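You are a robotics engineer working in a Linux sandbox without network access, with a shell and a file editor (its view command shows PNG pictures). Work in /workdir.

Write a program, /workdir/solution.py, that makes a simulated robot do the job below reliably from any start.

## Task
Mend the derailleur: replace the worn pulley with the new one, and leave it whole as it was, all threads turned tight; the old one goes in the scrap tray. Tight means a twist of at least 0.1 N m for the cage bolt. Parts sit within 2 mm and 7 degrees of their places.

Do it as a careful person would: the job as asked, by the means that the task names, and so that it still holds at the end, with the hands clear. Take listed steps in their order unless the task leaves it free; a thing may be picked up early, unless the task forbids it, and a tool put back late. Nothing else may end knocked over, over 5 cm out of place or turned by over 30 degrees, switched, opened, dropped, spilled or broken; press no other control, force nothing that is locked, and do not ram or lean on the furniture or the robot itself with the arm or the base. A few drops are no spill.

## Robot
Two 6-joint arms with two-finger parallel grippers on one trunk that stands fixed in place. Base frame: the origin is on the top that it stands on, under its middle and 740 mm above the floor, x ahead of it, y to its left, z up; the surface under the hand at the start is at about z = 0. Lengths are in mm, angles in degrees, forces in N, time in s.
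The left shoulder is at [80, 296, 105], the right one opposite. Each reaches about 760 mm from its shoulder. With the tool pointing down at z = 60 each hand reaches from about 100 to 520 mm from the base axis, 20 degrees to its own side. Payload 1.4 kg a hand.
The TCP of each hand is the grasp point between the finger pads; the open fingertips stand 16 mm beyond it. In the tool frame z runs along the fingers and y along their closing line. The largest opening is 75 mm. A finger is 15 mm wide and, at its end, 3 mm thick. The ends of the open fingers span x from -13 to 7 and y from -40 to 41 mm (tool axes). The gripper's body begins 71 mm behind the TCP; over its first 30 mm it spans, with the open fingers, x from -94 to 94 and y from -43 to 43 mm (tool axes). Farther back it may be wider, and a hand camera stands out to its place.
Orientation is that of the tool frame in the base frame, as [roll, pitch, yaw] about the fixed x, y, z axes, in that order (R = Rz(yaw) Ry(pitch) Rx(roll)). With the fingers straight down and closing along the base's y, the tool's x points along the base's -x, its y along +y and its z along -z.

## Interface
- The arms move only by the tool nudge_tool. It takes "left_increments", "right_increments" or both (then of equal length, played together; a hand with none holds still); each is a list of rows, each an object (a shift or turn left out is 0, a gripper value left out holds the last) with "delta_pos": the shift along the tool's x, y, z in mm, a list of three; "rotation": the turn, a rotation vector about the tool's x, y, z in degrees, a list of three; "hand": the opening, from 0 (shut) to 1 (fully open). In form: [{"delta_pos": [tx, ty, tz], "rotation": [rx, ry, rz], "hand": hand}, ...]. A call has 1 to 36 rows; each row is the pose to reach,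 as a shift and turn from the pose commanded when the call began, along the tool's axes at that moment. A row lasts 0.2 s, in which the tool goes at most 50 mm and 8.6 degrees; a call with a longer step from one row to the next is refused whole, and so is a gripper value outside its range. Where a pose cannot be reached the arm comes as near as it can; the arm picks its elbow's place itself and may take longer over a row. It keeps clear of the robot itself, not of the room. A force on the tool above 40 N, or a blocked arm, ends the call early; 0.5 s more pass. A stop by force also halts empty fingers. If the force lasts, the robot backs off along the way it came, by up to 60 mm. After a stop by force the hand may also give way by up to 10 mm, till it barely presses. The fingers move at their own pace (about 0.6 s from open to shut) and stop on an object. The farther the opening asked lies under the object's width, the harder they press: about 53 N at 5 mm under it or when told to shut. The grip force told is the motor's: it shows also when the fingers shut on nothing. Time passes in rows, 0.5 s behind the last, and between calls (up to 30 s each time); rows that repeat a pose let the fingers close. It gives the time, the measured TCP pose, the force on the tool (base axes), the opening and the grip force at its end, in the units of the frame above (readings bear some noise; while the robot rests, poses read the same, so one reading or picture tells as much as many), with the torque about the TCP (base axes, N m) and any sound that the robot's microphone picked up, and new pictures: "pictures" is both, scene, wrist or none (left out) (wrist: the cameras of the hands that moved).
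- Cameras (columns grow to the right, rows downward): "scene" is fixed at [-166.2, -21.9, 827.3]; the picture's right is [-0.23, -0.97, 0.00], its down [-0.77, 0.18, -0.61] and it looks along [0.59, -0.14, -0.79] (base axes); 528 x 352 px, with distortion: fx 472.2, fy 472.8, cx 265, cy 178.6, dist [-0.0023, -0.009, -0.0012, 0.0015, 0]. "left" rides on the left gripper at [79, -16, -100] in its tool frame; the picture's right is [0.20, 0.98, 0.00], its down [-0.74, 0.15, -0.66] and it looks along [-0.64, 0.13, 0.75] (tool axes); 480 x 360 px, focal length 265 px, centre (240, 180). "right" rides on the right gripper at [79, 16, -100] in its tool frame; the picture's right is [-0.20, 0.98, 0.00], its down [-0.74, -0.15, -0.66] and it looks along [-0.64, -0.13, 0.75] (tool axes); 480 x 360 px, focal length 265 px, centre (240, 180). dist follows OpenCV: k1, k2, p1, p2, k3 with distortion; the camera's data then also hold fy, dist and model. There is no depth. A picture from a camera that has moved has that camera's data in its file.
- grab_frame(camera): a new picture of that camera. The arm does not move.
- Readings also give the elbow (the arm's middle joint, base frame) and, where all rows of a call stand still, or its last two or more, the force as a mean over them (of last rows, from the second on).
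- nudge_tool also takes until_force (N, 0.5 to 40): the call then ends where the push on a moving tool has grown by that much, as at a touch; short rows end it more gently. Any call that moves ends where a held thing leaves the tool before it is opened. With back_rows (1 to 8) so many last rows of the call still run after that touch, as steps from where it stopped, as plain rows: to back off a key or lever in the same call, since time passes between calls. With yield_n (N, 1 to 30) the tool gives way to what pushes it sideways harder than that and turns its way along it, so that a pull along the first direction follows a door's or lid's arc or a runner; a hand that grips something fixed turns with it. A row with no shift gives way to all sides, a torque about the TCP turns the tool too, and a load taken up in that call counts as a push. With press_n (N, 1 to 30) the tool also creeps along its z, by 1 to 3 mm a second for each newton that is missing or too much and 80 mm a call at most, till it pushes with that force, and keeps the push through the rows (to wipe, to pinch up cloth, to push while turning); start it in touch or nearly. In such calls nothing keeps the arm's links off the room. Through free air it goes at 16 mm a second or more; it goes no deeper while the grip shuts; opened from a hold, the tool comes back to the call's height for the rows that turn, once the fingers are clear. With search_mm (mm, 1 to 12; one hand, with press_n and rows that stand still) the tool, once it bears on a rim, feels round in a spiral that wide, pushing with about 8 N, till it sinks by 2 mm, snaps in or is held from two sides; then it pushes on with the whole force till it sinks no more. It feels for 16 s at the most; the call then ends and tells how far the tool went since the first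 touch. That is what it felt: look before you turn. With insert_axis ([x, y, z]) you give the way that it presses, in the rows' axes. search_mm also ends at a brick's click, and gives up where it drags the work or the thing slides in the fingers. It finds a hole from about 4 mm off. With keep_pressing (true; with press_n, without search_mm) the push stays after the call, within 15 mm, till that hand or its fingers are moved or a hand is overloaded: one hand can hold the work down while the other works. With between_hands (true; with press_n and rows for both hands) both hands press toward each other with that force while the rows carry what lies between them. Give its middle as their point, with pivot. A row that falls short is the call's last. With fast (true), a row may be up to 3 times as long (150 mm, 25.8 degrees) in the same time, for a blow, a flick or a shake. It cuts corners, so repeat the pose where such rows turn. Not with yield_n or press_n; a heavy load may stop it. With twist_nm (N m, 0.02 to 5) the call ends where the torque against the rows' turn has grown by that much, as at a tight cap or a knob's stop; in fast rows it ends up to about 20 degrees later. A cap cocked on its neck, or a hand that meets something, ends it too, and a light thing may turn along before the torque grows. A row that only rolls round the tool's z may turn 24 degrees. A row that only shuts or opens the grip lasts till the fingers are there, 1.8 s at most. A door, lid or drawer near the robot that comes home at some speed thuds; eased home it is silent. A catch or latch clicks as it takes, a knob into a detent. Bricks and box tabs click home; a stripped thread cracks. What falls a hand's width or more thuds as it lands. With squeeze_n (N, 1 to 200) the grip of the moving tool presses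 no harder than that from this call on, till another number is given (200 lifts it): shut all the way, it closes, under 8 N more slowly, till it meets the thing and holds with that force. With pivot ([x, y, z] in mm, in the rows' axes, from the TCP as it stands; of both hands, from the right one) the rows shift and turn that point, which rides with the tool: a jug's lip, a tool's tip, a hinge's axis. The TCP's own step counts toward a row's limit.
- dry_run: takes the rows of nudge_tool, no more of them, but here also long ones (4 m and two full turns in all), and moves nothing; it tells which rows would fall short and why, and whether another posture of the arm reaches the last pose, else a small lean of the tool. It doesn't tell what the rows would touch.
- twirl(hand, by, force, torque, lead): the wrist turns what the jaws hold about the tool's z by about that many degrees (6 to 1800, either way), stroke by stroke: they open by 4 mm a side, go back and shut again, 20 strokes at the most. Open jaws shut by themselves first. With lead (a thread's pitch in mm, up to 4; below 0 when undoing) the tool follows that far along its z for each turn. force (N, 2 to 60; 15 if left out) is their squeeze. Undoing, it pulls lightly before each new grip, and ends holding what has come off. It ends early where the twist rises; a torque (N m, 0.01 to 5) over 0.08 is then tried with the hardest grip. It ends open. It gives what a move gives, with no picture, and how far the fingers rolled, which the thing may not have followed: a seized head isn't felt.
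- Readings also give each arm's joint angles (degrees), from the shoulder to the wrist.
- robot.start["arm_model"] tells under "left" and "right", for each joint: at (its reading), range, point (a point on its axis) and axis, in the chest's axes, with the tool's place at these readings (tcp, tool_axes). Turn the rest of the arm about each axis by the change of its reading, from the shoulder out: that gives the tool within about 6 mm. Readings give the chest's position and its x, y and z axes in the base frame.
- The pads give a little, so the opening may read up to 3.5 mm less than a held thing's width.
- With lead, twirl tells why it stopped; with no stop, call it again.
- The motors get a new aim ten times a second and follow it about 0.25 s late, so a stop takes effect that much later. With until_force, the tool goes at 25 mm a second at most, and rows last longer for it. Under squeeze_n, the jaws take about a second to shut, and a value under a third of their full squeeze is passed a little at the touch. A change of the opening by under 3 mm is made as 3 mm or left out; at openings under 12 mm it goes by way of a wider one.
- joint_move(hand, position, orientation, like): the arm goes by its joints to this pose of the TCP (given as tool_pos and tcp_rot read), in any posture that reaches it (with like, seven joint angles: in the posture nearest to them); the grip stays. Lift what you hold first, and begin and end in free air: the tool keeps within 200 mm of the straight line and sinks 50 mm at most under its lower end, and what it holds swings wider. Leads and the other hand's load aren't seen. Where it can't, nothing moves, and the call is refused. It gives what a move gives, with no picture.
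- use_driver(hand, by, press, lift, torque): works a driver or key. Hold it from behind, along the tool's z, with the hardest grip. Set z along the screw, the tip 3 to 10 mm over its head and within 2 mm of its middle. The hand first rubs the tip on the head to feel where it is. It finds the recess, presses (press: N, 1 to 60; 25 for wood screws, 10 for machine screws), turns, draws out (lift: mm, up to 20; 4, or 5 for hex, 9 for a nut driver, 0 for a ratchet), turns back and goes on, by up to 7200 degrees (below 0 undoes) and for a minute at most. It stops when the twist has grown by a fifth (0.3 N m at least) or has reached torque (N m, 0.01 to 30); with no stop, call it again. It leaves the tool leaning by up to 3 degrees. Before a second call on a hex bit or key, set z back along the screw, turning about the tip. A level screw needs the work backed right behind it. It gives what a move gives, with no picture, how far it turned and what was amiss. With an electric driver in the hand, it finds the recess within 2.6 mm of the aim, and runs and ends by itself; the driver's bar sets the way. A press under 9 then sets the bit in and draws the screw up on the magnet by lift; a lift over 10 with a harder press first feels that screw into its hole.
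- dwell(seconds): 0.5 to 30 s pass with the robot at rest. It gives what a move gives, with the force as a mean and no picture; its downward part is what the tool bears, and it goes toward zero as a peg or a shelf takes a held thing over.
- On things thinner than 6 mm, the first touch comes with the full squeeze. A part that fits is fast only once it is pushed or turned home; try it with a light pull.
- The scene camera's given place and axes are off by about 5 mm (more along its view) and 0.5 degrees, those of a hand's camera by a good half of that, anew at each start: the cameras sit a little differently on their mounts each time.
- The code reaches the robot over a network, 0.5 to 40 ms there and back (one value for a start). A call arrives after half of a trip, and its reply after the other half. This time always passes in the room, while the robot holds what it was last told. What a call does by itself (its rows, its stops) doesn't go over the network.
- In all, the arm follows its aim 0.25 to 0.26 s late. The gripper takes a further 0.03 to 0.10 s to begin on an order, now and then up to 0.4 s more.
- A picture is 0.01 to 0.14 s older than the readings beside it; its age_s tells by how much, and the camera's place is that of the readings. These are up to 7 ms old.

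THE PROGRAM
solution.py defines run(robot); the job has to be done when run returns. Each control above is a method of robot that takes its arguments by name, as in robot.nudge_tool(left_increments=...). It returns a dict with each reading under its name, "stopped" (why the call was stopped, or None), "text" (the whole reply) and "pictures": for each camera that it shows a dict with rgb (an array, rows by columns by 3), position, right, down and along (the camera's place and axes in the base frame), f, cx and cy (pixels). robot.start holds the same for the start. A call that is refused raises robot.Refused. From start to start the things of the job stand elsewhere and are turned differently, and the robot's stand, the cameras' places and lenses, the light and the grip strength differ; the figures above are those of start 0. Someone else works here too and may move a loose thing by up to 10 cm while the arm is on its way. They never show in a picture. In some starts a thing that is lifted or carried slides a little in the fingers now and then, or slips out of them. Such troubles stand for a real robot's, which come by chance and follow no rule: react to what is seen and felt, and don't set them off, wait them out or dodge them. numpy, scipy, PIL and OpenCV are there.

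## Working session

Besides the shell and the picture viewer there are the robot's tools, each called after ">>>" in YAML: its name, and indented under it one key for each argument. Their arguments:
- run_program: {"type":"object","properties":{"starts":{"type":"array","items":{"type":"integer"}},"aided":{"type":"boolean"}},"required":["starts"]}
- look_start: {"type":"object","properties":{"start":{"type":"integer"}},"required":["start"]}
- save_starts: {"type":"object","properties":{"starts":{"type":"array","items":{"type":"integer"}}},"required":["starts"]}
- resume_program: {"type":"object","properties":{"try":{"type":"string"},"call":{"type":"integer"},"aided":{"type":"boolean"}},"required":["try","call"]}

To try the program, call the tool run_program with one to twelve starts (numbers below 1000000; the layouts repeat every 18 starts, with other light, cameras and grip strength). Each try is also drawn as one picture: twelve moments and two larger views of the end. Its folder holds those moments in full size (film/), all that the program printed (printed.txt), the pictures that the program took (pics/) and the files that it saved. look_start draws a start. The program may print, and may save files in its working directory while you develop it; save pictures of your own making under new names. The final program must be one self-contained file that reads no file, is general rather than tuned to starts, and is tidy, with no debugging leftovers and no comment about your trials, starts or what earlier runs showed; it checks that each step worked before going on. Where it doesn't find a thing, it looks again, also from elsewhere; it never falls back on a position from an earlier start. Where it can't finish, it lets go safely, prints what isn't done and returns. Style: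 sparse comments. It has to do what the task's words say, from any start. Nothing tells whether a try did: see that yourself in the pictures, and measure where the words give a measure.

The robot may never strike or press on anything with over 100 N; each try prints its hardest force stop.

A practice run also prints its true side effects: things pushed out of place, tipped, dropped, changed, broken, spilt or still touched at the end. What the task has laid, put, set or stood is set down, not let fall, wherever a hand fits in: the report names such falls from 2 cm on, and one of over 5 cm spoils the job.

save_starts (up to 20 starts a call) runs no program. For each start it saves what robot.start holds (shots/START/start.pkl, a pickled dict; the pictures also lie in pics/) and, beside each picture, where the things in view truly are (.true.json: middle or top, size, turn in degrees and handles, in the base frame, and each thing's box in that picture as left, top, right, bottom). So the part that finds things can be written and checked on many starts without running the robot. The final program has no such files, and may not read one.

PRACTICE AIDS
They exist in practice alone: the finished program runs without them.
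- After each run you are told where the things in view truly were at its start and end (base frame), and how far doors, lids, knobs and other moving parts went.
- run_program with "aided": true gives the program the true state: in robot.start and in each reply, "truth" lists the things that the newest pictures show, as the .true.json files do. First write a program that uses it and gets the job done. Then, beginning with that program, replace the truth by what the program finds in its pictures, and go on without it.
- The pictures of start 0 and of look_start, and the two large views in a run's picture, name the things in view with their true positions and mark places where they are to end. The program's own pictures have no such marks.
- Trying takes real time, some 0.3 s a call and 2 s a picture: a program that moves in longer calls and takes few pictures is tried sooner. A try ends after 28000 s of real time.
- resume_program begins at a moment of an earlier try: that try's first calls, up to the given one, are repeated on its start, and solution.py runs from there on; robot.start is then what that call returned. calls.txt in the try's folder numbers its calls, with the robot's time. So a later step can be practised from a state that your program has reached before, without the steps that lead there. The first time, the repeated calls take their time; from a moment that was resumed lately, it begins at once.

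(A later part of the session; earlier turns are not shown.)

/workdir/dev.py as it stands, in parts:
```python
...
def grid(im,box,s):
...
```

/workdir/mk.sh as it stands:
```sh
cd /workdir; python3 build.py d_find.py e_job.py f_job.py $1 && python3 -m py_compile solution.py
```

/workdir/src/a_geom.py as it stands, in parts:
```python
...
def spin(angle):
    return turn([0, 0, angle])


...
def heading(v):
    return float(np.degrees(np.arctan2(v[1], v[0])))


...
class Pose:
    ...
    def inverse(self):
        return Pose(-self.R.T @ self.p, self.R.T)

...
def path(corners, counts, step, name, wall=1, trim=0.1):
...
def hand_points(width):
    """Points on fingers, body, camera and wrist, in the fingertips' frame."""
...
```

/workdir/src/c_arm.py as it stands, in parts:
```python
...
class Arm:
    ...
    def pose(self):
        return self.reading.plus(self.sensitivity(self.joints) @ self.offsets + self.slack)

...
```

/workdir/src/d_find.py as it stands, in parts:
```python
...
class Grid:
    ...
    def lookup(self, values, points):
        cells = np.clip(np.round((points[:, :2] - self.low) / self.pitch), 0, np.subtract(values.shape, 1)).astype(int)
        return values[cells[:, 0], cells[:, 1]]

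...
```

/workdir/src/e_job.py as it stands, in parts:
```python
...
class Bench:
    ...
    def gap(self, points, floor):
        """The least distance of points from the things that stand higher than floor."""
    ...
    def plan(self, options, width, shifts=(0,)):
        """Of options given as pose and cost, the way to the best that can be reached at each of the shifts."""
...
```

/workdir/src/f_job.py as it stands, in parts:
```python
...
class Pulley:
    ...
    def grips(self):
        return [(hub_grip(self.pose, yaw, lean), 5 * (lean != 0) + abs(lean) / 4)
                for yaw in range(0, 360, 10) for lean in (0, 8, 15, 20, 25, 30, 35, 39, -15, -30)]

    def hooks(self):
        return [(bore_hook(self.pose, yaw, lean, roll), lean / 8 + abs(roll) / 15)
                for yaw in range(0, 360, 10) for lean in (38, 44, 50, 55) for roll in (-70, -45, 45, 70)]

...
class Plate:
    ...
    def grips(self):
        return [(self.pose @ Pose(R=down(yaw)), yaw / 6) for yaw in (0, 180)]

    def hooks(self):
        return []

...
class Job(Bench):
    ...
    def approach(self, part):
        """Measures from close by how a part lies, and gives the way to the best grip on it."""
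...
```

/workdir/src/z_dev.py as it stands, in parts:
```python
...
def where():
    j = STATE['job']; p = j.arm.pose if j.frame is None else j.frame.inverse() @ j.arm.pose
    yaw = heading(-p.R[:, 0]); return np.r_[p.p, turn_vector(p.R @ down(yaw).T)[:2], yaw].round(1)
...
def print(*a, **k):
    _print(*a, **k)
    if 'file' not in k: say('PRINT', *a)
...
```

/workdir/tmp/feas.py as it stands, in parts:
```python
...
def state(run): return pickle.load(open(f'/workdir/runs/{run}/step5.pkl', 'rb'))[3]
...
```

View /workdir/tmp/m.png

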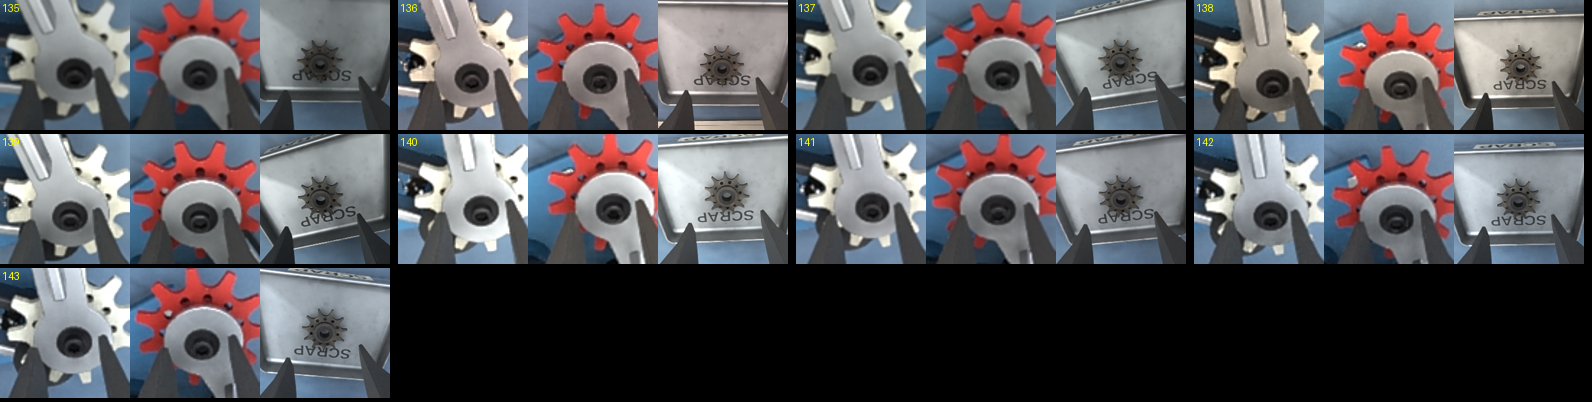

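View /workdir/runs/088_start137/film.png

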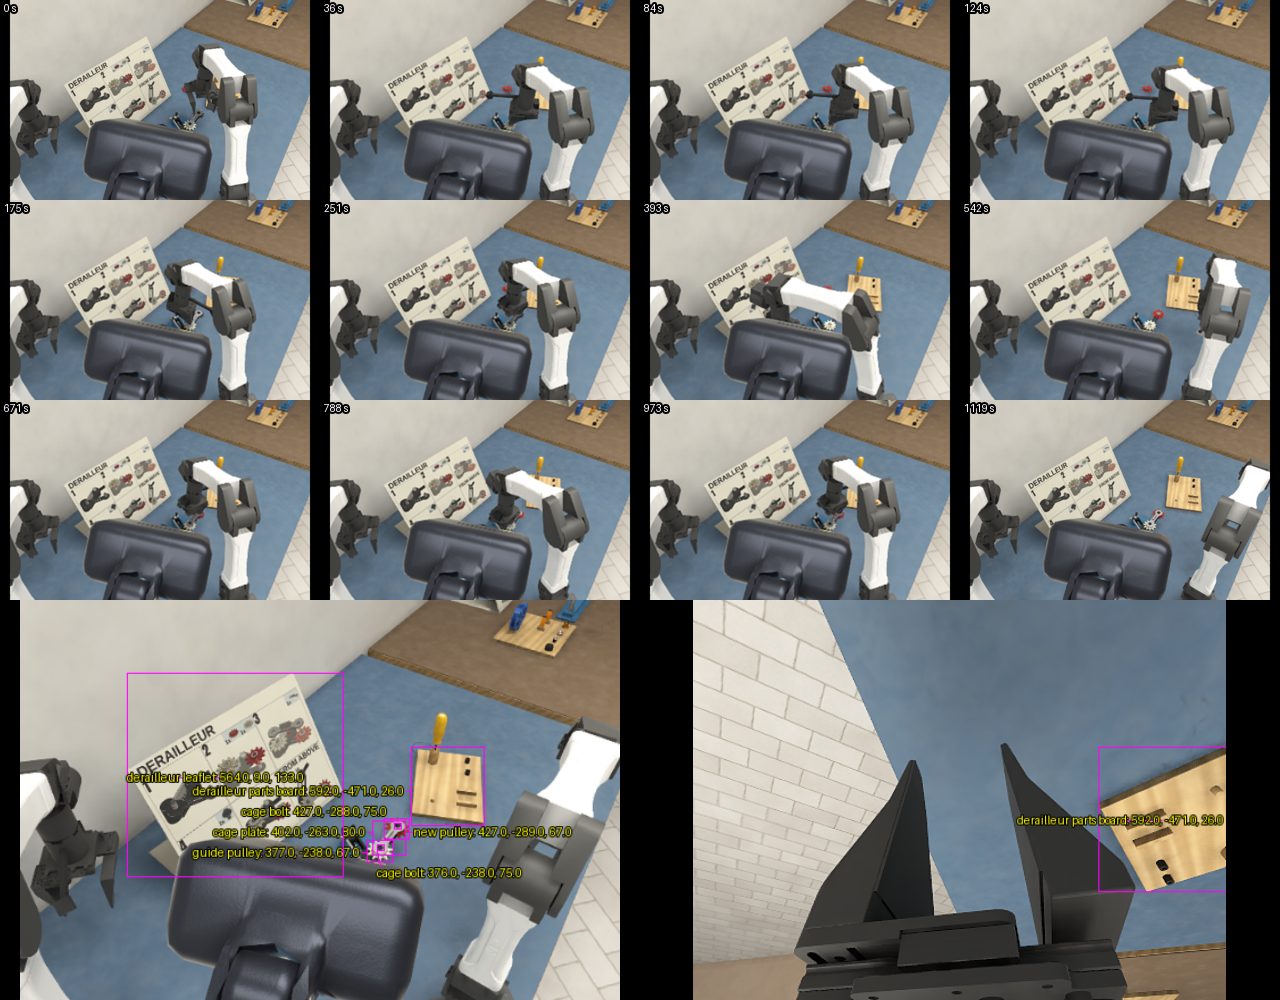

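>>> run_program:
  starts: [950771,611203,238914,777052,93518,420687,864331,150276,539845,306419,982764,67093]

```text
start 950771: the program ran to its end; ended at 956 s after 790 calls; force stops 0; side effects: none; picture: runs/089_start950771/film.png
truly, at the start (base frame, mm): guide pulley middle [377.0, -238.0, 67.0], turned -45.0 degrees; new pulley middle [647.0, -302.0, 5.0], turned -53.0 degrees; cage plate middle [402.0, -263.0, 80.0], turned -45.0 degrees; cage bolt middle [376.0, -238.0, 75.0], turned -45.0 degrees; cage bolt middle [427.0, -288.0, 75.0], turned -45.0 degrees; worn pulley middle [427.0, -289.0, 67.0], turned -45.0 degrees; scrap tray top [260.0, -65.0, 4.0], turned -45.0 degrees; derailleur parts board middle [592.0, -471.0, 26.0], turned -21.0 degrees; scrap tray middle [260.0, -65.0, 13.0], turned -45.0 degrees; derailleur leaflet middle [564.0, 9.0, 133.0], turned -51.0 degrees
truly, at the end (base frame, mm): guide pulley middle [377.0, -238.0, 67.0], turned -45.0 degrees; new pulley middle [428.0, -289.0, 67.0], turned -35.0 degrees; cage plate middle [402.0, -263.0, 80.0], turned -46.0 degrees; cage bolt middle [376.0, -238.0, 75.0], turned -96.0 degrees; cage bolt middle [427.0, -288.0, 75.0], turned -141.0 degrees; worn pulley middle [263.0, -69.0, 9.0], turned 22.0 degrees; scrap tray top [260.0, -65.0, 4.0], turned -45.0 degrees; scrap tray middle [260.0, -65.0, 13.0], turned -45.0 degrees; derailleur leaflet middle [564.0, 9.0, 133.0], turned -51.0 degrees; derailleur parts board middle [592.0, -471.0, 26.0], turned -21.0 degrees
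A cage bolt holds a twist of 0.17 N m.
A cage bolt holds a twist of 0.17 N m.

start 611203: the program ran to its end; ended at 939 s after 755 calls; force stops 0; side effects: none; picture: runs/089_start611203/film.png
truly, at the start (base frame, mm): guide pulley middle [341.0, -273.0, 67.0], turned -45.0 degrees; new pulley middle [556.0, -308.0, 5.0], turned 40.0 degrees; cage plate middle [366.0, -298.0, 80.0], turned -45.0 degrees; cage bolt middle [341.0, -273.0, 75.0], turned -45.0 degrees; cage bolt middle [392.0, -324.0, 75.0], turned -45.0 degrees; worn pulley middle [392.0, -324.0, 67.0], turned -45.0 degrees; scrap tray top [225.0, -100.0, 4.0], turned -45.0 degrees; scrap tray middle [225.0, -100.0, 13.0], turned -45.0 degrees; derailleur leaflet middle [560.0, -52.0, 133.0], turned -48.0 degrees; derailleur parts board middle [523.0, -535.0, 26.0], turned -61.0 degrees; hex driver middle [591.0, -578.0, 84.0], turned -61.0 degrees
truly, at the end (base frame, mm): guide pulley middle [341.0, -273.0, 67.0], turned -45.0 degrees; new pulley middle [392.0, -324.0, 67.0], turned -64.0 degrees; cage plate middle [366.0, -299.0, 80.0], turned -46.0 degrees; cage bolt middle [341.0, -273.0, 75.0], turned -143.0 degrees; cage bolt middle [392.0, -324.0, 75.0], turned -116.0 degrees; worn pulley middle [231.0, -102.0, 9.0], turned 20.0 degrees; scrap tray top [225.0, -100.0, 4.0], turned -45.0 degrees; derailleur leaflet middle [560.0, -52.0, 133.0], turned -48.0 degrees; derailleur parts board middle [523.0, -535.0, 26.0], turned -61.0 degrees; hex driver middle [591.0, -578.0, 84.0], turned -61.0 degrees; scrap tray middle [225.0, -100.0, 13.0], turned -45.0 degrees
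A cage bolt holds a twist of 0.15 N m.
A cage bolt holds a twist of 0.16 N m.

start 238914: the program ran to its end; ended at 989 s after 803 calls; force stops 0; side effects: none; picture: runs/089_start238914/film.png
truly, at the start (base frame, mm): guide pulley middle [341.0, -203.0, 67.0], turned -45.0 degrees; new pulley middle [472.0, -211.0, 5.0], turned -21.0 degrees; cage plate middle [366.0, -228.0, 80.0], turned -45.0 degrees; cage bolt middle [341.0, -202.0, 75.0], turned -45.0 degrees; cage bolt middle [392.0, -253.0, 75.0], turned -45.0 degrees; worn pulley middle [392.0, -254.0, 67.0], turned -45.0 degrees; scrap tray top [225.0, -30.0, 4.0], turned -45.0 degrees; derailleur parts board middle [539.0, -408.0, 26.0], turned -22.0 degrees; hex driver middle [619.0, -397.0, 84.0], turned -22.0 degrees; derailleur leaflet middle [624.0, -85.0, 133.0], turned -55.0 degrees; scrap tray middle [225.0, -30.0, 13.0], turned -45.0 degrees
truly, at the end (base frame, mm): guide pulley middle [341.0, -203.0, 67.0], turned -45.0 degrees; new pulley middle [392.0, -253.0, 67.0], turned -6.0 degrees; cage plate middle [367.0, -228.0, 80.0], turned -45.0 degrees; cage bolt middle [341.0, -202.0, 75.0], turned -141.0 degrees; cage bolt middle [392.0, -253.0, 75.0], turned -117.0 degrees; scrap tray middle [225.0, -30.0, 13.0], turned -45.0 degrees; derailleur parts board middle [539.0, -408.0, 26.0], turned -22.0 degrees; derailleur leaflet middle [624.0, -85.0, 133.0], turned -55.0 degrees; hex driver middle [619.0, -397.0, 84.0], turned -22.0 degrees
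Setback: the new pulley isn't where it was.
A cage bolt holds a twist of 0.17 N m.
A cage bolt holds a twist of 0.18 N m.

start 777052: the program ran to its end; ended at 1348 s after 1104 calls; force stops 0; side effects: none; picture: runs/089_start777052/film.png
truly, at the start (base frame, mm): guide pulley middle [270.0, -273.0, 67.0], turned -45.0 degrees; new pulley middle [503.0, -437.0, 17.0], turned -10.0 degrees; cage plate middle [296.0, -298.0, 80.0], turned -45.0 degrees; cage bolt middle [270.0, -273.0, 75.0], turned -45.0 degrees; cage bolt middle [321.0, -324.0, 75.0], turned -45.0 degrees; worn pulley middle [321.0, -324.0, 67.0], turned -45.0 degrees; scrap tray top [154.0, -100.0, 4.0], turned -45.0 degrees; derailleur parts board middle [516.0, -416.0, 26.0], turned -47.0 degrees; hex driver middle [592.0, -440.0, 84.0], turned -47.0 degrees; derailleur leaflet middle [377.0, -40.0, 133.0], turned -44.0 degrees; scrap tray middle [154.0, -100.0, 13.0], turned -45.0 degrees
truly, at the end (base frame, mm): guide pulley middle [270.0, -273.0, 67.0], turned -45.0 degrees; new pulley middle [552.0, -435.0, 17.0], turned -8.0 degrees; cage plate middle [263.0, -491.0, 7.0], turned -45.0 degrees; cage bolt middle [238.0, -465.0, 7.0], turned -81.0 degrees; cage bolt middle [289.0, -516.0, 7.0], turned -73.0 degrees; worn pulley middle [157.0, -91.0, 9.0], turned 32.0 degrees; scrap tray top [154.0, -100.0, 4.0], turned -45.0 degrees; derailleur leaflet middle [377.0, -40.0, 133.0], turned -44.0 degrees; derailleur parts board middle [516.0, -416.0, 26.0], turned -47.0 degrees; hex driver middle [592.0, -440.0, 84.0], turned -47.0 degrees; scrap tray middle [154.0, -100.0, 13.0], turned -45.0 degrees
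Setback: the new pulley isn't where it was.
Setback: the hand can't get at the new pulley.
Setback: the hand can't get at the new pulley.
Setback: the hand can't get at the new pulley.
Setback: the hand can't get at the new pulley.
Setback: the hand can't get at the new pulley.
Setback: the hand can't get at the new pulley.
Not done: fitting the new pulley, putting the cage plate back, running the second cage bolt in, running the first cage bolt in, tightening the first cage bolt, tightening the second cage bolt.

start 93518: the program ran to its end; ended at 1093 s after 851 calls; force stops 0; side effects: none; picture: runs/089_start93518/film.png
truly, at the start (base frame, mm): guide pulley middle [341.0, -203.0, 67.0], turned -45.0 degrees; new pulley middle [291.0, -319.0, 5.0], turned -126.0 degrees; cage plate middle [366.0, -228.0, 80.0], turned -45.0 degrees; cage bolt middle [392.0, -253.0, 75.0], turned -45.0 degrees; worn pulley middle [392.0, -254.0, 67.0], turned -45.0 degrees; scrap tray top [225.0, -30.0, 4.0], turned -45.0 degrees; derailleur parts board middle [585.0, -416.0, 26.0], turned -12.0 degrees; hex driver middle [662.0, -392.0, 84.0], turned -12.0 degrees; scrap tray middle [225.0, -30.0, 13.0], turned -45.0 degrees; derailleur leaflet middle [528.0, 23.0, 133.0], turned -50.0 degrees
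truly, at the end (base frame, mm): guide pulley middle [341.0, -203.0, 67.0], turned -45.0 degrees; new pulley middle [391.0, -254.0, 67.0], turned -100.0 degrees; cage plate middle [366.0, -227.0, 80.0], turned -46.0 degrees; worn pulley middle [224.0, -30.0, 9.0], turned 13.0 degrees; scrap tray top [225.0, -30.0, 4.0], turned -45.0 degrees; derailleur leaflet middle [528.0, 23.0, 133.0], turned -50.0 degrees; scrap tray middle [225.0, -30.0, 13.0], turned -45.0 degrees; derailleur parts board middle [585.0, -416.0, 26.0], turned -12.0 degrees
A cage bolt holds a twist of 0.16 N m.
A cage bolt holds a twist of 0.16 N m.

start 420687: the program ran to its end; ended at 993 s after 785 calls; force stops 0; side effects: none; picture: runs/089_start420687/film.png
truly, at the start (base frame, mm): guide pulley middle [270.0, -273.0, 67.0], turned -45.0 degrees; new pulley middle [482.0, -320.0, 5.0], turned -40.0 degrees; cage plate middle [296.0, -298.0, 80.0], turned -45.0 degrees; worn pulley middle [321.0, -324.0, 67.0], turned -45.0 degrees; scrap tray top [154.0, -100.0, 4.0], turned -45.0 degrees; derailleur parts board middle [409.0, -526.0, 26.0], turned -73.0 degrees; hex driver middle [468.0, -581.0, 84.0], turned -73.0 degrees; derailleur leaflet middle [514.0, -10.0, 133.0], turned -49.0 degrees; scrap tray middle [154.0, -100.0, 13.0], turned -45.0 degrees
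truly, at the end (base frame, mm): guide pulley middle [270.0, -273.0, 67.0], turned -45.0 degrees; new pulley middle [321.0, -324.0, 67.0], turned -39.0 degrees; cage plate middle [296.0, -299.0, 80.0], turned -46.0 degrees; worn pulley middle [163.0, -96.0, 9.0], turned 35.0 degrees; scrap tray top [154.0, -100.0, 4.0], turned -45.0 degrees; derailleur parts board middle [409.0, -526.0, 26.0], turned -73.0 degrees; derailleur leaflet middle [514.0, -10.0, 133.0], turned -49.0 degrees; scrap tray middle [154.0, -100.0, 13.0], turned -45.0 degrees
A cage bolt holds a twist of 0.17 N m.
A cage bolt holds a twist of 0.17 N m.

start 864331: the program ran to its end; ended at 1021 s after 836 calls; force stops 0; side effects: none; picture: runs/089_start864331/film.png
truly, at the start (base frame, mm): guide pulley middle [341.0, -203.0, 67.0], turned -45.0 degrees; new pulley middle [395.0, -304.0, 5.0], turned -155.0 degrees; cage plate middle [366.0, -228.0, 80.0], turned -45.0 degrees; cage bolt middle [341.0, -202.0, 75.0], turned -45.0 degrees; cage bolt middle [392.0, -253.0, 75.0], turned -45.0 degrees; worn pulley middle [392.0, -254.0, 67.0], turned -45.0 degrees; scrap tray top [225.0, -30.0, 4.0], turned -45.0 degrees; derailleur parts board middle [637.0, -373.0, 26.0], turned -58.0 degrees; scrap tray middle [225.0, -30.0, 13.0], turned -45.0 degrees; derailleur leaflet middle [580.0, 29.0, 133.0], turned -39.0 degrees
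truly, at the end (base frame, mm): guide pulley middle [341.0, -203.0, 67.0], turned -45.0 degrees; new pulley middle [392.0, -254.0, 67.0], turned -101.0 degrees; cage plate middle [366.0, -228.0, 80.0], turned -46.0 degrees; cage bolt middle [341.0, -202.0, 75.0], turned -134.0 degrees; cage bolt middle [392.0, -253.0, 75.0], turned -180.0 degrees; worn pulley middle [229.0, -32.0, 9.0], turned 16.0 degrees; scrap tray top [225.0, -30.0, 4.0], turned -45.0 degrees; scrap tray middle [225.0, -30.0, 13.0], turned -45.0 degrees; derailleur leaflet middle [580.0, 29.0, 133.0], turned -39.0 degrees; derailleur parts board middle [637.0, -373.0, 26.0], turned -58.0 degrees
A cage bolt holds a twist of 0.16 N m.
A cage bolt holds a twist of 0.18 N m.

start 150276: the program ran to its end; ended at 1062 s after 840 calls; force stops 0; side effects: none; picture: runs/089_start150276/film.png
truly, at the start (base frame, mm): guide pulley middle [341.0, -203.0, 67.0], turned -45.0 degrees; new pulley middle [647.0, -268.0, 5.0], turned -127.0 degrees; cage plate middle [366.0, -228.0, 80.0], turned -45.0 degrees; cage bolt middle [341.0, -202.0, 75.0], turned -45.0 degrees; cage bolt middle [392.0, -253.0, 75.0], turned -45.0 degrees; worn pulley middle [392.0, -254.0, 67.0], turned -45.0 degrees; derailleur parts board middle [556.0, -418.0, 26.0], turned -65.0 degrees; scrap tray middle [225.0, -30.0, 13.0], turned -45.0 degrees; derailleur leaflet middle [567.0, 35.0, 133.0], turned -44.0 degrees
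truly, at the end (base frame, mm): guide pulley middle [341.0, -203.0, 67.0], turned -45.0 degrees; new pulley middle [392.0, -254.0, 67.0], turned -70.0 degrees; cage plate middle [366.0, -228.0, 80.0], turned -46.0 degrees; cage bolt middle [341.0, -202.0, 75.0], turned -138.0 degrees; cage bolt middle [392.0, -253.0, 75.0], turned -140.0 degrees; worn pulley middle [224.0, -27.0, 9.0], turned 16.0 degrees; scrap tray middle [225.0, -30.0, 13.0], turned -45.0 degrees; derailleur leaflet middle [567.0, 35.0, 133.0], turned -44.0 degrees; derailleur parts board middle [556.0, -418.0, 26.0], turned -65.0 degrees; hex driver middle [621.0, -465.0, 84.0], turned -65.0 degrees
A cage bolt holds a twist of 0.16 N m.
A cage bolt holds a twist of 0.17 N m.

start 539845: the program ran to its end; ended at 1029 s after 834 calls; force stops 0; side effects: none; picture: runs/089_start539845/film.png
truly, at the start (base frame, mm): guide pulley middle [341.0, -203.0, 67.0], turned -45.0 degrees; new pulley middle [395.0, -304.0, 5.0], turned -155.0 degrees; cage plate middle [366.0, -228.0, 80.0], turned -45.0 degrees; cage bolt middle [341.0, -202.0, 75.0], turned -45.0 degrees; cage bolt middle [392.0, -253.0, 75.0], turned -45.0 degrees; worn pulley middle [392.0, -254.0, 67.0], turned -45.0 degrees; scrap tray top [225.0, -30.0, 4.0], turned -45.0 degrees; derailleur parts board middle [637.0, -373.0, 26.0], turned -58.0 degrees; scrap tray middle [225.0, -30.0, 13.0], turned -45.0 degrees; derailleur leaflet middle [580.0, 29.0, 133.0], turned -39.0 degrees
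truly, at the end (base frame, mm): guide pulley middle [341.0, -202.0, 67.0], turned -46.0 degrees; new pulley middle [392.0, -254.0, 67.0], turned -100.0 degrees; cage plate middle [366.0, -228.0, 80.0], turned -46.0 degrees; cage bolt middle [341.0, -202.0, 75.0], turned -152.0 degrees; cage bolt middle [392.0, -253.0, 75.0], turned -145.0 degrees; worn pulley middle [226.0, -33.0, 9.0], turned 16.0 degrees; scrap tray top [225.0, -30.0, 4.0], turned -45.0 degrees; scrap tray middle [225.0, -30.0, 13.0], turned -45.0 degrees; derailleur leaflet middle [580.0, 29.0, 133.0], turned -39.0 degrees; derailleur parts board middle [637.0, -373.0, 26.0], turned -58.0 degrees
A cage bolt holds a twist of 0.17 N m.
A cage bolt holds a twist of 0.17 N m.

start 306419: the program ran to its end; ended at 996 s after 821 calls; force stops 0; side effects: none; picture: runs/089_start306419/film.png
truly, at the start (base frame, mm): guide pulley middle [341.0, -203.0, 67.0], turned -45.0 degrees; new pulley middle [493.0, -222.0, 5.0], turned 134.0 degrees; cage plate middle [366.0, -228.0, 80.0], turned -45.0 degrees; cage bolt middle [341.0, -202.0, 75.0], turned -45.0 degrees; cage bolt middle [392.0, -253.0, 75.0], turned -45.0 degrees; worn pulley middle [392.0, -254.0, 67.0], turned -45.0 degrees; scrap tray top [225.0, -30.0, 4.0], turned -45.0 degrees; derailleur parts board middle [604.0, -381.0, 26.0], turned -29.0 degrees; hex driver middle [685.0, -380.0, 84.0], turned -29.0 degrees; derailleur leaflet middle [512.0, 65.0, 133.0], turned -30.0 degrees; scrap tray middle [225.0, -30.0, 13.0], turned -45.0 degrees
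truly, at the end (base frame, mm): guide pulley middle [341.0, -203.0, 67.0], turned -45.0 degrees; new pulley middle [391.0, -253.0, 67.0], turned 137.0 degrees; cage plate middle [366.0, -228.0, 80.0], turned -45.0 degrees; cage bolt middle [341.0, -202.0, 75.0], turned -157.0 degrees; cage bolt middle [392.0, -253.0, 75.0], turned -145.0 degrees; worn pulley middle [227.0, -31.0, 9.0], turned 16.0 degrees; scrap tray top [225.0, -30.0, 4.0], turned -45.0 degrees; derailleur leaflet middle [512.0, 65.0, 133.0], turned -30.0 degrees; scrap tray middle [225.0, -30.0, 13.0], turned -45.0 degrees; derailleur parts board middle [604.0, -381.0, 26.0], turned -29.0 degrees
A cage bolt holds a twist of 0.18 N m.
A cage bolt holds a twist of 0.19 N m.

start 982764: the program ran to its end; ended at 1009 s after 822 calls; force stops 0; side effects: none; picture: runs/089_start982764/film.png
truly, at the start (base frame, mm): guide pulley middle [341.0, -203.0, 67.0], turned -45.0 degrees; new pulley middle [472.0, -211.0, 5.0], turned -21.0 degrees; cage plate middle [366.0, -228.0, 80.0], turned -45.0 degrees; cage bolt middle [341.0, -202.0, 75.0], turned -45.0 degrees; cage bolt middle [392.0, -253.0, 75.0], turned -45.0 degrees; worn pulley middle [392.0, -254.0, 67.0], turned -45.0 degrees; scrap tray top [225.0, -30.0, 4.0], turned -45.0 degrees; derailleur parts board middle [539.0, -408.0, 26.0], turned -22.0 degrees; hex driver middle [619.0, -397.0, 84.0], turned -22.0 degrees; derailleur leaflet middle [624.0, -85.0, 133.0], turned -55.0 degrees; scrap tray middle [225.0, -30.0, 13.0], turned -45.0 degrees
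truly, at the end (base frame, mm): guide pulley middle [341.0, -203.0, 67.0], turned -45.0 degrees; new pulley middle [392.0, -254.0, 67.0], turned -19.0 degrees; cage plate middle [366.0, -228.0, 80.0], turned -46.0 degrees; cage bolt middle [341.0, -202.0, 75.0], turned -92.0 degrees; cage bolt middle [392.0, -253.0, 75.0], turned -134.0 degrees; worn pulley middle [224.0, -27.0, 9.0], turned 15.0 degrees; scrap tray top [225.0, -30.0, 4.0], turned -45.0 degrees; scrap tray middle [225.0, -30.0, 13.0], turned -45.0 degrees; derailleur parts board middle [539.0, -408.0, 26.0], turned -22.0 degrees; derailleur leaflet middle [624.0, -85.0, 133.0], turned -55.0 degrees; hex driver middle [619.0, -397.0, 84.0], turned -22.0 degrees
A cage bolt holds a twist of 0.16 N m.
A cage bolt holds a twist of 0.16 N m.

start 67093: the program ran to its end; ended at 1077 s after 890 calls; force stops 0; side effects: none; picture: runs/089_start67093/film.png
truly, at the start (base frame, mm): guide pulley middle [341.0, -203.0, 67.0], turned -45.0 degrees; new pulley middle [395.0, -304.0, 5.0], turned -155.0 degrees; cage plate middle [366.0, -228.0, 80.0], turned -45.0 degrees; cage bolt middle [341.0, -202.0, 75.0], turned -45.0 degrees; cage bolt middle [392.0, -253.0, 75.0], turned -45.0 degrees; worn pulley middle [392.0, -254.0, 67.0], turned -45.0 degrees; scrap tray top [225.0, -30.0, 4.0], turned -45.0 degrees; derailleur parts board middle [637.0, -373.0, 26.0], turned -58.0 degrees; hex driver middle [708.0, -412.0, 84.0], turned -58.0 degrees; scrap tray middle [225.0, -30.0, 13.0], turned -45.0 degrees; derailleur leaflet middle [580.0, 29.0, 133.0], turned -39.0 degrees
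truly, at the end (base frame, mm): guide pulley middle [341.0, -203.0, 67.0], turned -45.0 degrees; new pulley middle [391.0, -253.0, 67.0], turned -98.0 degrees; cage plate middle [366.0, -228.0, 80.0], turned -45.0 degrees; cage bolt middle [341.0, -202.0, 75.0], turned -118.0 degrees; cage bolt middle [392.0, -253.0, 75.0], turned -175.0 degrees; worn pulley middle [225.0, -29.0, 9.0], turned 15.0 degrees; scrap tray top [225.0, -30.0, 4.0], turned -45.0 degrees; scrap tray middle [225.0, -30.0, 13.0], turned -45.0 degrees; derailleur leaflet middle [580.0, 29.0, 133.0], turned -39.0 degrees; derailleur parts board middle [637.0, -373.0, 26.0], turned -58.0 degrees
A cage bolt holds a twist of 0.19 N m.
A cage bolt holds a twist of 0.18 N m.
```

```bash
cd /workdir && ls runs/089_start777052/pics | grep png | wc -l; grep -n grab runs/089_start777052/calls.txt | sed -n 40,75p | cut -c1-100; cat tmp/feas.py; cat tmp/feas5.py
```

```text
443
230:230 298.4 s grab_frame
238:238 309.7 s grab_frame
247:247 319.5 s grab_frame
250:250 323.6 s grab_frame
252:252 326.3 s grab_frame
260:260 331.6 s grab_frame
268:268 341.1 s grab_frame
280:280 360.4 s grab_frame
286:286 364.2 s grab_frame
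289:289 365.7 s grab_frame
296:296 374.2 s grab_frame
300:300 381.1 s grab_frame
308:308 391.5 s grab_frame
312:312 399.6 s grab_frame
316:316 403.5 s grab_frame
321:321 407.1 s grab_frame
328:328 416.5 s grab_frame
331:331 425.6 s grab_frame
333:333 427.4 s grab_frame
335:335 429.5 s grab_frame
337:337 431.5 s grab_frame
339:339 434.0 s grab_frame
341:341 437.0 s grab_frame
343:343 438.6 s grab_frame
345:345 441.5 s grab_frame
347:347 445.0 s grab_frame
349:349 447.3 s grab_frame
351:351 448.9 s grab_frame
353:353 452.7 s grab_frame
355:355 454.4 s grab_frame
357:357 455.8 s grab_frame
359:359 457.6 s grab_frame
361:361 459.0 s grab_frame
363:363 463.7 s grab_frame
365:365 465.5 s grab_frame
367:367 467.5 s grab_frame
import sys, pickle, types, numpy as np, time
np.set_printoptions(suppress=True, precision=1, linewidth=200)
def module():
    m = types.ModuleType('sol'); sys.modules['sol'] = m
    exec(compile(''.join(open('/workdir/src/'+p).read() for p in ('a_geom.py','b_vision.py','c_arm.py','d_find.py','e_job.py','f_job.py')), 'sol', 'exec'), m.__dict__)
    return m
m = module(); globals().update({k: v for k, v in m.__dict__.items() if not k.startswith('__')})
def state(run): return pickle.load(open(f'/workdir/runs/{run}/step5.pkl', 'rb'))[3]
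if __name__ == '__main__':
    job = state('080_start950771'); job.on_post = None
    print('frame', job.frame.p, heading(job.frame.R[:,0]), 'foot', job.arm.chain.foot, 'leaflet', job.leaflet.p, heading(job.leaflet.R[:,0]), 'new', job.new.pose.p, job.columns)
    true = Pose([377,-238,0], spin(-45)); fix = job.frame @ true.inverse()
    job.new.pose = Pose(fix([690,-213,0]))
    print(job.new.pose.p, 'in leaflet', job.leaflet.inverse()(job.new.pose.p))
    hand = hand_points(36); rows = []
    for yaw in range(0, 360, 10):
        for lean in (0, 8, 15, 20, 25, 30, 35, 39, 42, 45, -15, -30):
            g = hub_grip(job.new.pose, yaw, lean); room = job.arm.room(g)
            if room > -10:
                ground = np.where(cv2.erode(np.uint8(job.bare), np.ones((7, 7))), 0, 36); body = g(hand[hand[:,2] < -60])
                print(yaw, lean, 'room', round(room,1), 'gap', round(job.gap(g(hand), 20),1), 'over', round((body[:,2]-job.table.grid.lookup(ground, body)).min()-5,1))
import sys; sys.path.insert(0, '/workdir/tmp')
from feas2 import *
def chain_of(job, p):
    out = []; job.new.pose = Pose(p)
    for _ in range(4):
        if (g := job.plan(job.new.grips(), 36)): return out + [f'grip {g[-1].tilt:.0f}']
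        hooks = [h for h in job.new.hooks() if job.arm.room(h[0]) > 2]
        for s in job.drags(job.new.pose.p):
            if (w := job.plan(hooks, 36, (0, s/2, s))): out.append(f'{w[-1].tilt:.0f}:{s[:2].round()}'); job.new.pose = job.new.pose.shifted(s); break
        else: return out + ['STUCK' if job.plan(hooks, 36) else 'NOHOOK']
    return out + ['LOOP']
def one(k):
    job = state(latest[k]); job.on_post = None; c = job.new.pose.p * [1,1,0] + job.table.grid.pitch * 0; rows = []
    c += spin(heading(c - job.arm.chain.foot))[:,0] * 10
    if k not in (4, 10, 15, 3): job.bare |= job.table.grid.around(c, 45)
    room = cv2.distanceTransform(np.uint8(job.bare), cv2.DIST_L2, 5) * 4
    for r in (70, 100):
        for a in range(0, 360, 15):
            p = c + spin(a) @ [r,0,0]; l = job.leaflet.inverse()(p)
            free = job.table.grid.lookup(room, p[None])[0] > 28 or (abs(l[0]) > 240 and l[1] > -10 and abs(l[0]) < 280) or np.linalg.norm(p - job.arm.chain.foot) > 660
            if free:
                t = time.time(); ch = chain_of(job, p)
                if len(ch) > 1 or 'grip' not in ch[0]: rows.append(f'  {r} {a} {p[:2].round()} stand {job.frame.inverse()(p)[:2].round()} {ch} {time.time()-t:.0f}s')
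    return k, rows
if __name__ == '__main__':
    with Pool(2) as pool:
        for k, rows in pool.imap(one, [int(a) for a in sys.argv[1:]]): print(k, *rows, sep='\n', flush=True)
```

View /workdir/runs/089_start777052/film.png

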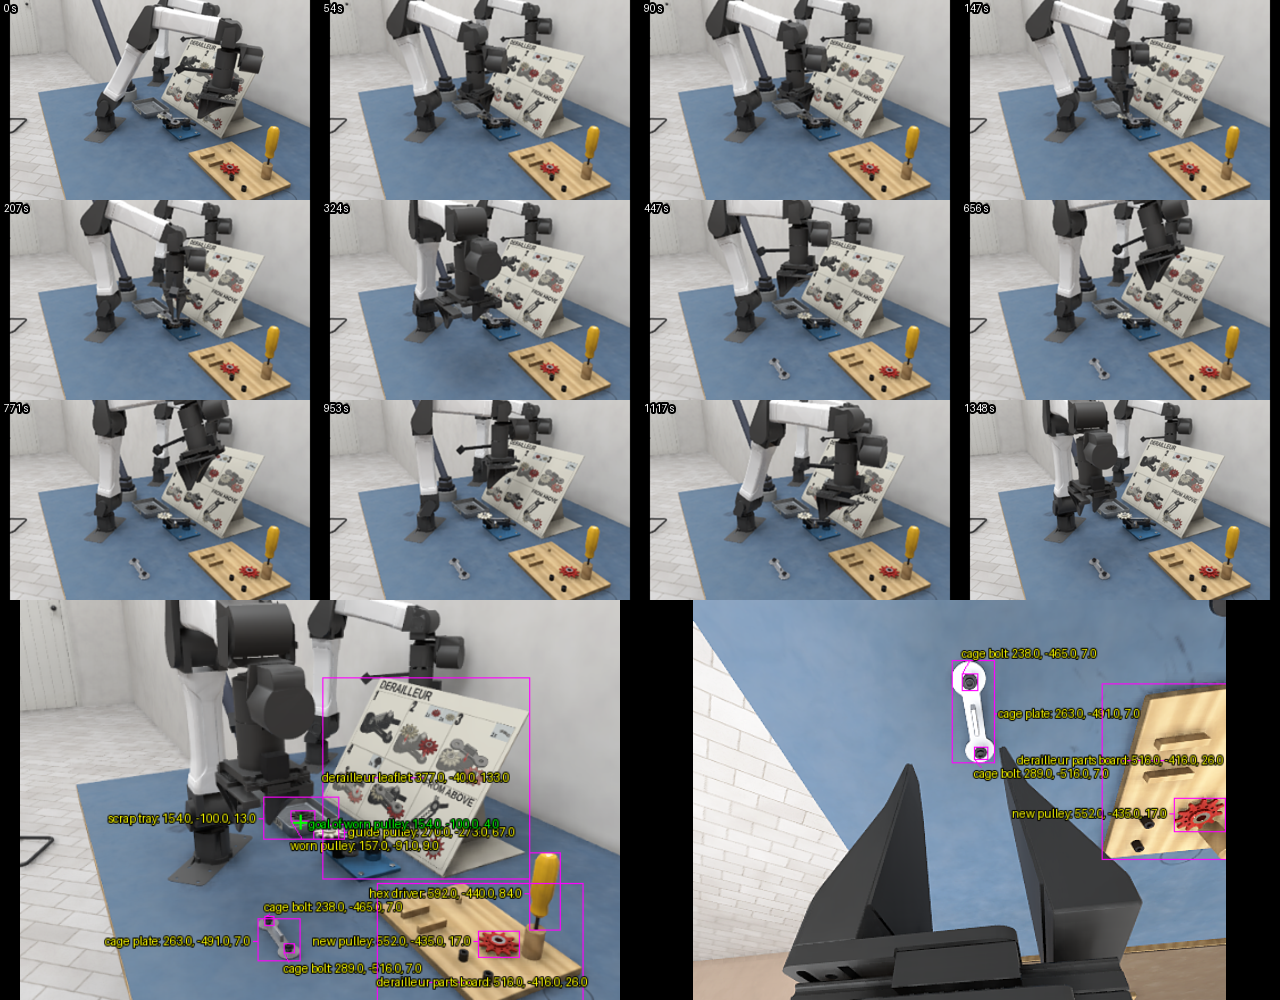

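```bash
cd /workdir && cat > config.py <<'E'
last = 5
def go(job, g):
    job.on_post = None
    job.approach(job.new)
instead = {5: lambda job, g: None}
E
sh mk.sh z_dev.py; cat tmp/feas2.py; python3 tmp/ends.py 089
```

```text
import sys; sys.path.insert(0, '/workdir/tmp')
from feas import *
import glob, re
from multiprocessing import Pool
latest = {}
for f in sorted(glob.glob('/workdir/runs/*/step5.pkl')):
    run = f.split('/')[-2]
    if int(run[:3]) >= 39: latest[int(re.search(r'start(\d+)', run)[1]) % 18] = run
def one(k):
    job = state(latest[k]); job.on_post = None; c = job.new.pose.p.copy(); out = []
    for r in (0, 60, 100):
        for a in range(0, 360, 20) if r else [0]:
            p = c + spin(a) @ [r, 0, 0]; p[2] = 0
            rim = p + arc([0,0,5], 26, 12, RED, 'r').points
            inside = job.leaflet and (abs(job.leaflet.inverse()(p)[0]) < 236 and job.leaflet.inverse()(p)[1] > -26)
            if inside: out.append((r, a, 'L')); continue
            job.new.pose = Pose(p); way = job.plan(job.new.grips(), 36)
            out.append((r, a, '.' if way else ('R' if max(job.arm.room(hub_grip(job.new.pose, heading(p-job.arm.chain.foot), l)) for l in (0,30,45)) < 2 else 'X')))
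    return k, c, np.linalg.norm(c[:2]-job.arm.chain.foot[:2]), job.leaflet and job.leaflet.inverse()(c), out
if __name__ == '__main__':
    print(sorted(latest))
    with Pool(4) as pool:
        for k, c, d, l, out in pool.imap(one, sorted(latest)):
            print(k, latest[k], c[:2], round(d), l, *[''.join(s for r2, a, s in out if r2 == r) for r in (0, 60, 100)], flush=True)
```

>>> run_program:
  starts: [777052]
  aided: true

```text
start 777052: the program ran to its end; ended at 405 s after 311 calls; force stops 0; side effects: none; picture: runs/090_start777052/film.png
truly, at the start (base frame, mm): guide pulley middle [270.0, -273.0, 67.0], turned -45.0 degrees; new pulley middle [503.0, -437.0, 17.0], turned -10.0 degrees; cage plate middle [296.0, -298.0, 80.0], turned -45.0 degrees; cage bolt middle [270.0, -273.0, 75.0], turned -45.0 degrees; cage bolt middle [321.0, -324.0, 75.0], turned -45.0 degrees; worn pulley middle [321.0, -324.0, 67.0], turned -45.0 degrees; scrap tray top [154.0, -100.0, 4.0], turned -45.0 degrees; derailleur parts board middle [516.0, -416.0, 26.0], turned -47.0 degrees; hex driver middle [592.0, -440.0, 84.0], turned -47.0 degrees; derailleur leaflet middle [377.0, -40.0, 133.0], turned -44.0 degrees; scrap tray middle [154.0, -100.0, 13.0], turned -45.0 degrees
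truly, at the end (base frame, mm): guide pulley middle [270.0, -273.0, 67.0], turned -45.0 degrees; new pulley middle [503.0, -437.0, 17.0], turned -10.0 degrees; cage plate middle [267.0, -492.0, 7.0], turned -45.0 degrees; cage bolt middle [242.0, -465.0, 7.0], turned -105.0 degrees; cage bolt middle [293.0, -515.0, 7.0], turned -62.0 degrees; worn pulley middle [159.0, -93.0, 9.0], turned 31.0 degrees; scrap tray top [154.0, -100.0, 4.0], turned -45.0 degrees; derailleur leaflet middle [377.0, -40.0, 133.0], turned -44.0 degrees; derailleur parts board middle [516.0, -416.0, 26.0], turned -47.0 degrees; hex driver middle [592.0, -440.0, 84.0], turned -47.0 degrees; scrap tray middle [154.0, -100.0, 13.0], turned -45.0 degrees
ran through
```

View /workdir/tmp/m.png

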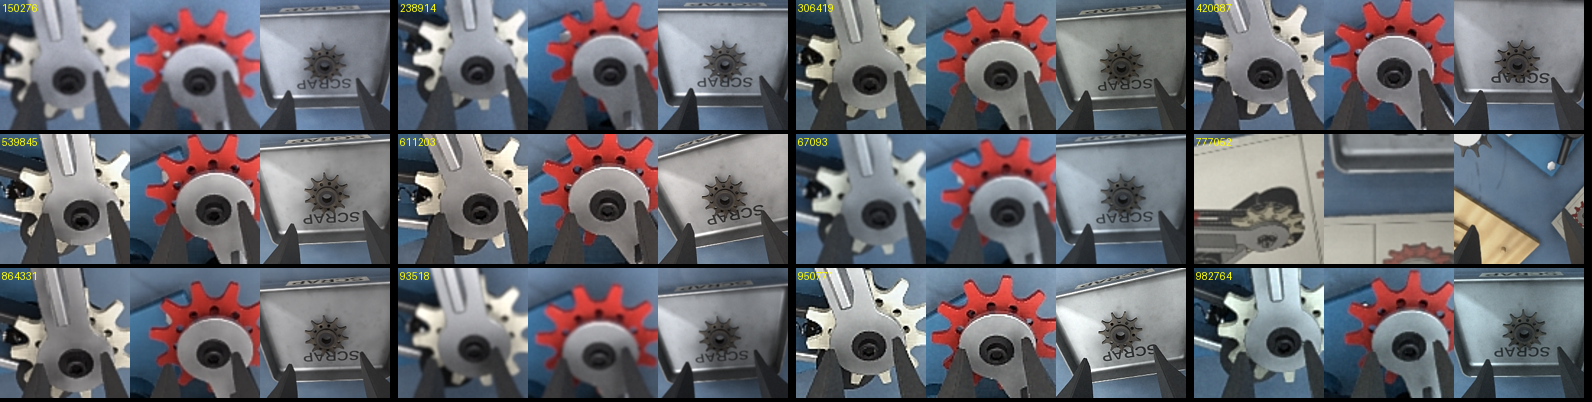

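```bash
cd /workdir && cat > tmp/feas6.py <<'E'
import sys; sys.path.insert(0, '/workdir/tmp')
from feas import *
job = state('090_start777052'); job.on_post = None
true = Pose([270,-273,0], spin(-45)); fix = job.frame @ true.inverse()
print('driver est', job.columns, 'true', fix([592,-440,0]), 'new est', job.new.pose.p, 'true', fix([503,-437,12]), 'foot', job.arm.chain.foot)
job.new.pose = Pose(fix([552,-435,12]))
hand = hand_points(36)
ground = np.where(cv2.erode(np.uint8(job.bare), np.ones((7, 7))), 0, 36)
for name, opts in (('grips', job.new.grips()), ('hooks', job.new.hooks())):
    rows = []
    for g, c in opts:
        room = job.arm.room(g)
        if room > 2:
            body = g(hand[hand[:,2] < -60])
            rows.append((round(job.gap(g(hand), 20),1), round((body[:,2]-job.table.grid.lookup(ground, body)).min()-5,1), round(room), round(g.tilt), round(heading(-g.R[:,0])), round(heading(g.R[:,2]))))
    print(name, *sorted(rows, reverse=True)[:14], sep='\n')
w = job.plan(job.new.hooks(), 36); print(w and w[-1].tilt)
for s in (10,15,20,25,30,40):
    for a in range(90, 271, 45):
        job.new.pose = Pose(fix([552,-435,12]) + s*spin(a)[:,0]); w = job.plan(job.new.grips(), 36); print(s, a, w and round(w[-1].tilt), end=' | ')
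    print()
E
python3 tmp/feas6.py; ls runs/089_start777052/pics | sed -n 110,150p | tr '\n' ' '
```

```text
driver est [(157, array([ 592. , -439.9]), array([ 592. , -439.9]), 22)] true [ 594.2 -442.6    0. ] new est [ 512.  -439.9    5.3] true [ 505.2 -438.1   12. ] foot [  60.  -299.9    0. ]
grips
(np.float64(-5.5), np.float64(-0.7), 5, 30, -140, 40)
(np.float64(-5.7), np.float64(-9.1), 17, 30, -130, 50)
(np.float64(-6.0), np.float64(35.0), 38, 25, 0, 0)
(np.float64(-6.5), np.float64(43.7), 9, 0, -130, 0)
(np.float64(-6.5), np.float64(35.0), 39, 25, -10, -10)
(np.float64(-6.5), np.float64(-9.1), 15, 30, 100, -80)
(np.float64(-6.6), np.float64(18.7), 2, 15, -140, 40)
(np.float64(-6.8), np.float64(1.3), 60, 39, 0, 0)
(np.float64(-6.8), np.float64(-9.1), 20, 30, -120, 60)
(np.float64(-6.8), np.float64(-9.1), 3, 30, 110, -70)
(np.float64(-7.1), np.float64(18.7), 12, 15, 100, -80)
(np.float64(-7.4), np.float64(1.3), 61, 39, -10, -10)
(np.float64(-7.9), np.float64(-9.1), 26, 30, 90, -90)
(np.float64(-8.1), np.float64(11.2), 54, 35, 0, 0)
hooks
(np.float64(8.4), np.float64(-28.9), 60, 55, 20, -40)
(np.float64(8.3), np.float64(-10.4), 43, 55, -30, 30)
(np.float64(7.7), np.float64(-28.9), 59, 55, 30, -30)
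(np.float64(7.5), np.float64(-10.4), 49, 55, -40, 20)
(np.float64(5.5), np.float64(-16.7), 64, 50, 27, -30)
(np.float64(5.5), np.float64(-28.9), 55, 55, 40, -20)
(np.float64(5.4), np.float64(0.6), 53, 50, -37, 20)
(np.float64(5.3), np.float64(-10.4), 57, 55, -50, 10)
(np.float64(4.1), np.float64(-16.7), 61, 50, 37, -20)
(np.float64(3.9), np.float64(0.6), 60, 50, -47, 10)
(np.float64(3.7), np.float64(-3.5), 38, 55, -20, 40)
(np.float64(3.3), np.float64(-11.5), 53, 55, 50, -10)
(np.float64(3.1), np.float64(-10.4), 60, 55, -60, 0)
(np.float64(3.1), np.float64(-28.9), 51, 55, 10, -50)
None
10 90 None | 10 135 15 | 10 180 None | 10 225 None | 10 270 None | 
15 90 15 | 15 135 15 | 15 180 15 | 15 225 None | 15 270 None | 
20 90 15 | 20 135 15 | 20 180 15 | 20 225 30 | 20 270 None | 
25 90 0 | 25 135 15 | 25 180 15 | 25 225 30 | 25 270 30 | 
30 90 0 | 30 135 15 | 30 180 0 | 30 225 30 | 30 270 30 | 
40 90 0 | 40 135 0 | 40 180 0 | 40 225 0 | 40 270 30 | 
1058_right.png 1060_right.json 1060_right.png 1062_right.json 1062_right.png 1064_right.json 1064_right.png 1066_right.json 1066_right.png 1068_right.json 1068_right.png 1070_right.json 1070_right.png 1072_right.json 1072_right.png 1074_right.json 1074_right.png 1077_right.json 1077_right.png 1079_right.json 1079_right.png 1081_right.json 1081_right.png 1083_right.json 1083_right.png 1085_right.json 1085_right.png 1087_right.json 1087_right.png 1089_right.json 1089_right.png 1091_right.json 1091_right.png 1093_right.json 1093_right.png 1095_right.json 1095_right.png 1097_right.json 1097_right.png 1099_right.json 1099_right.png 
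```

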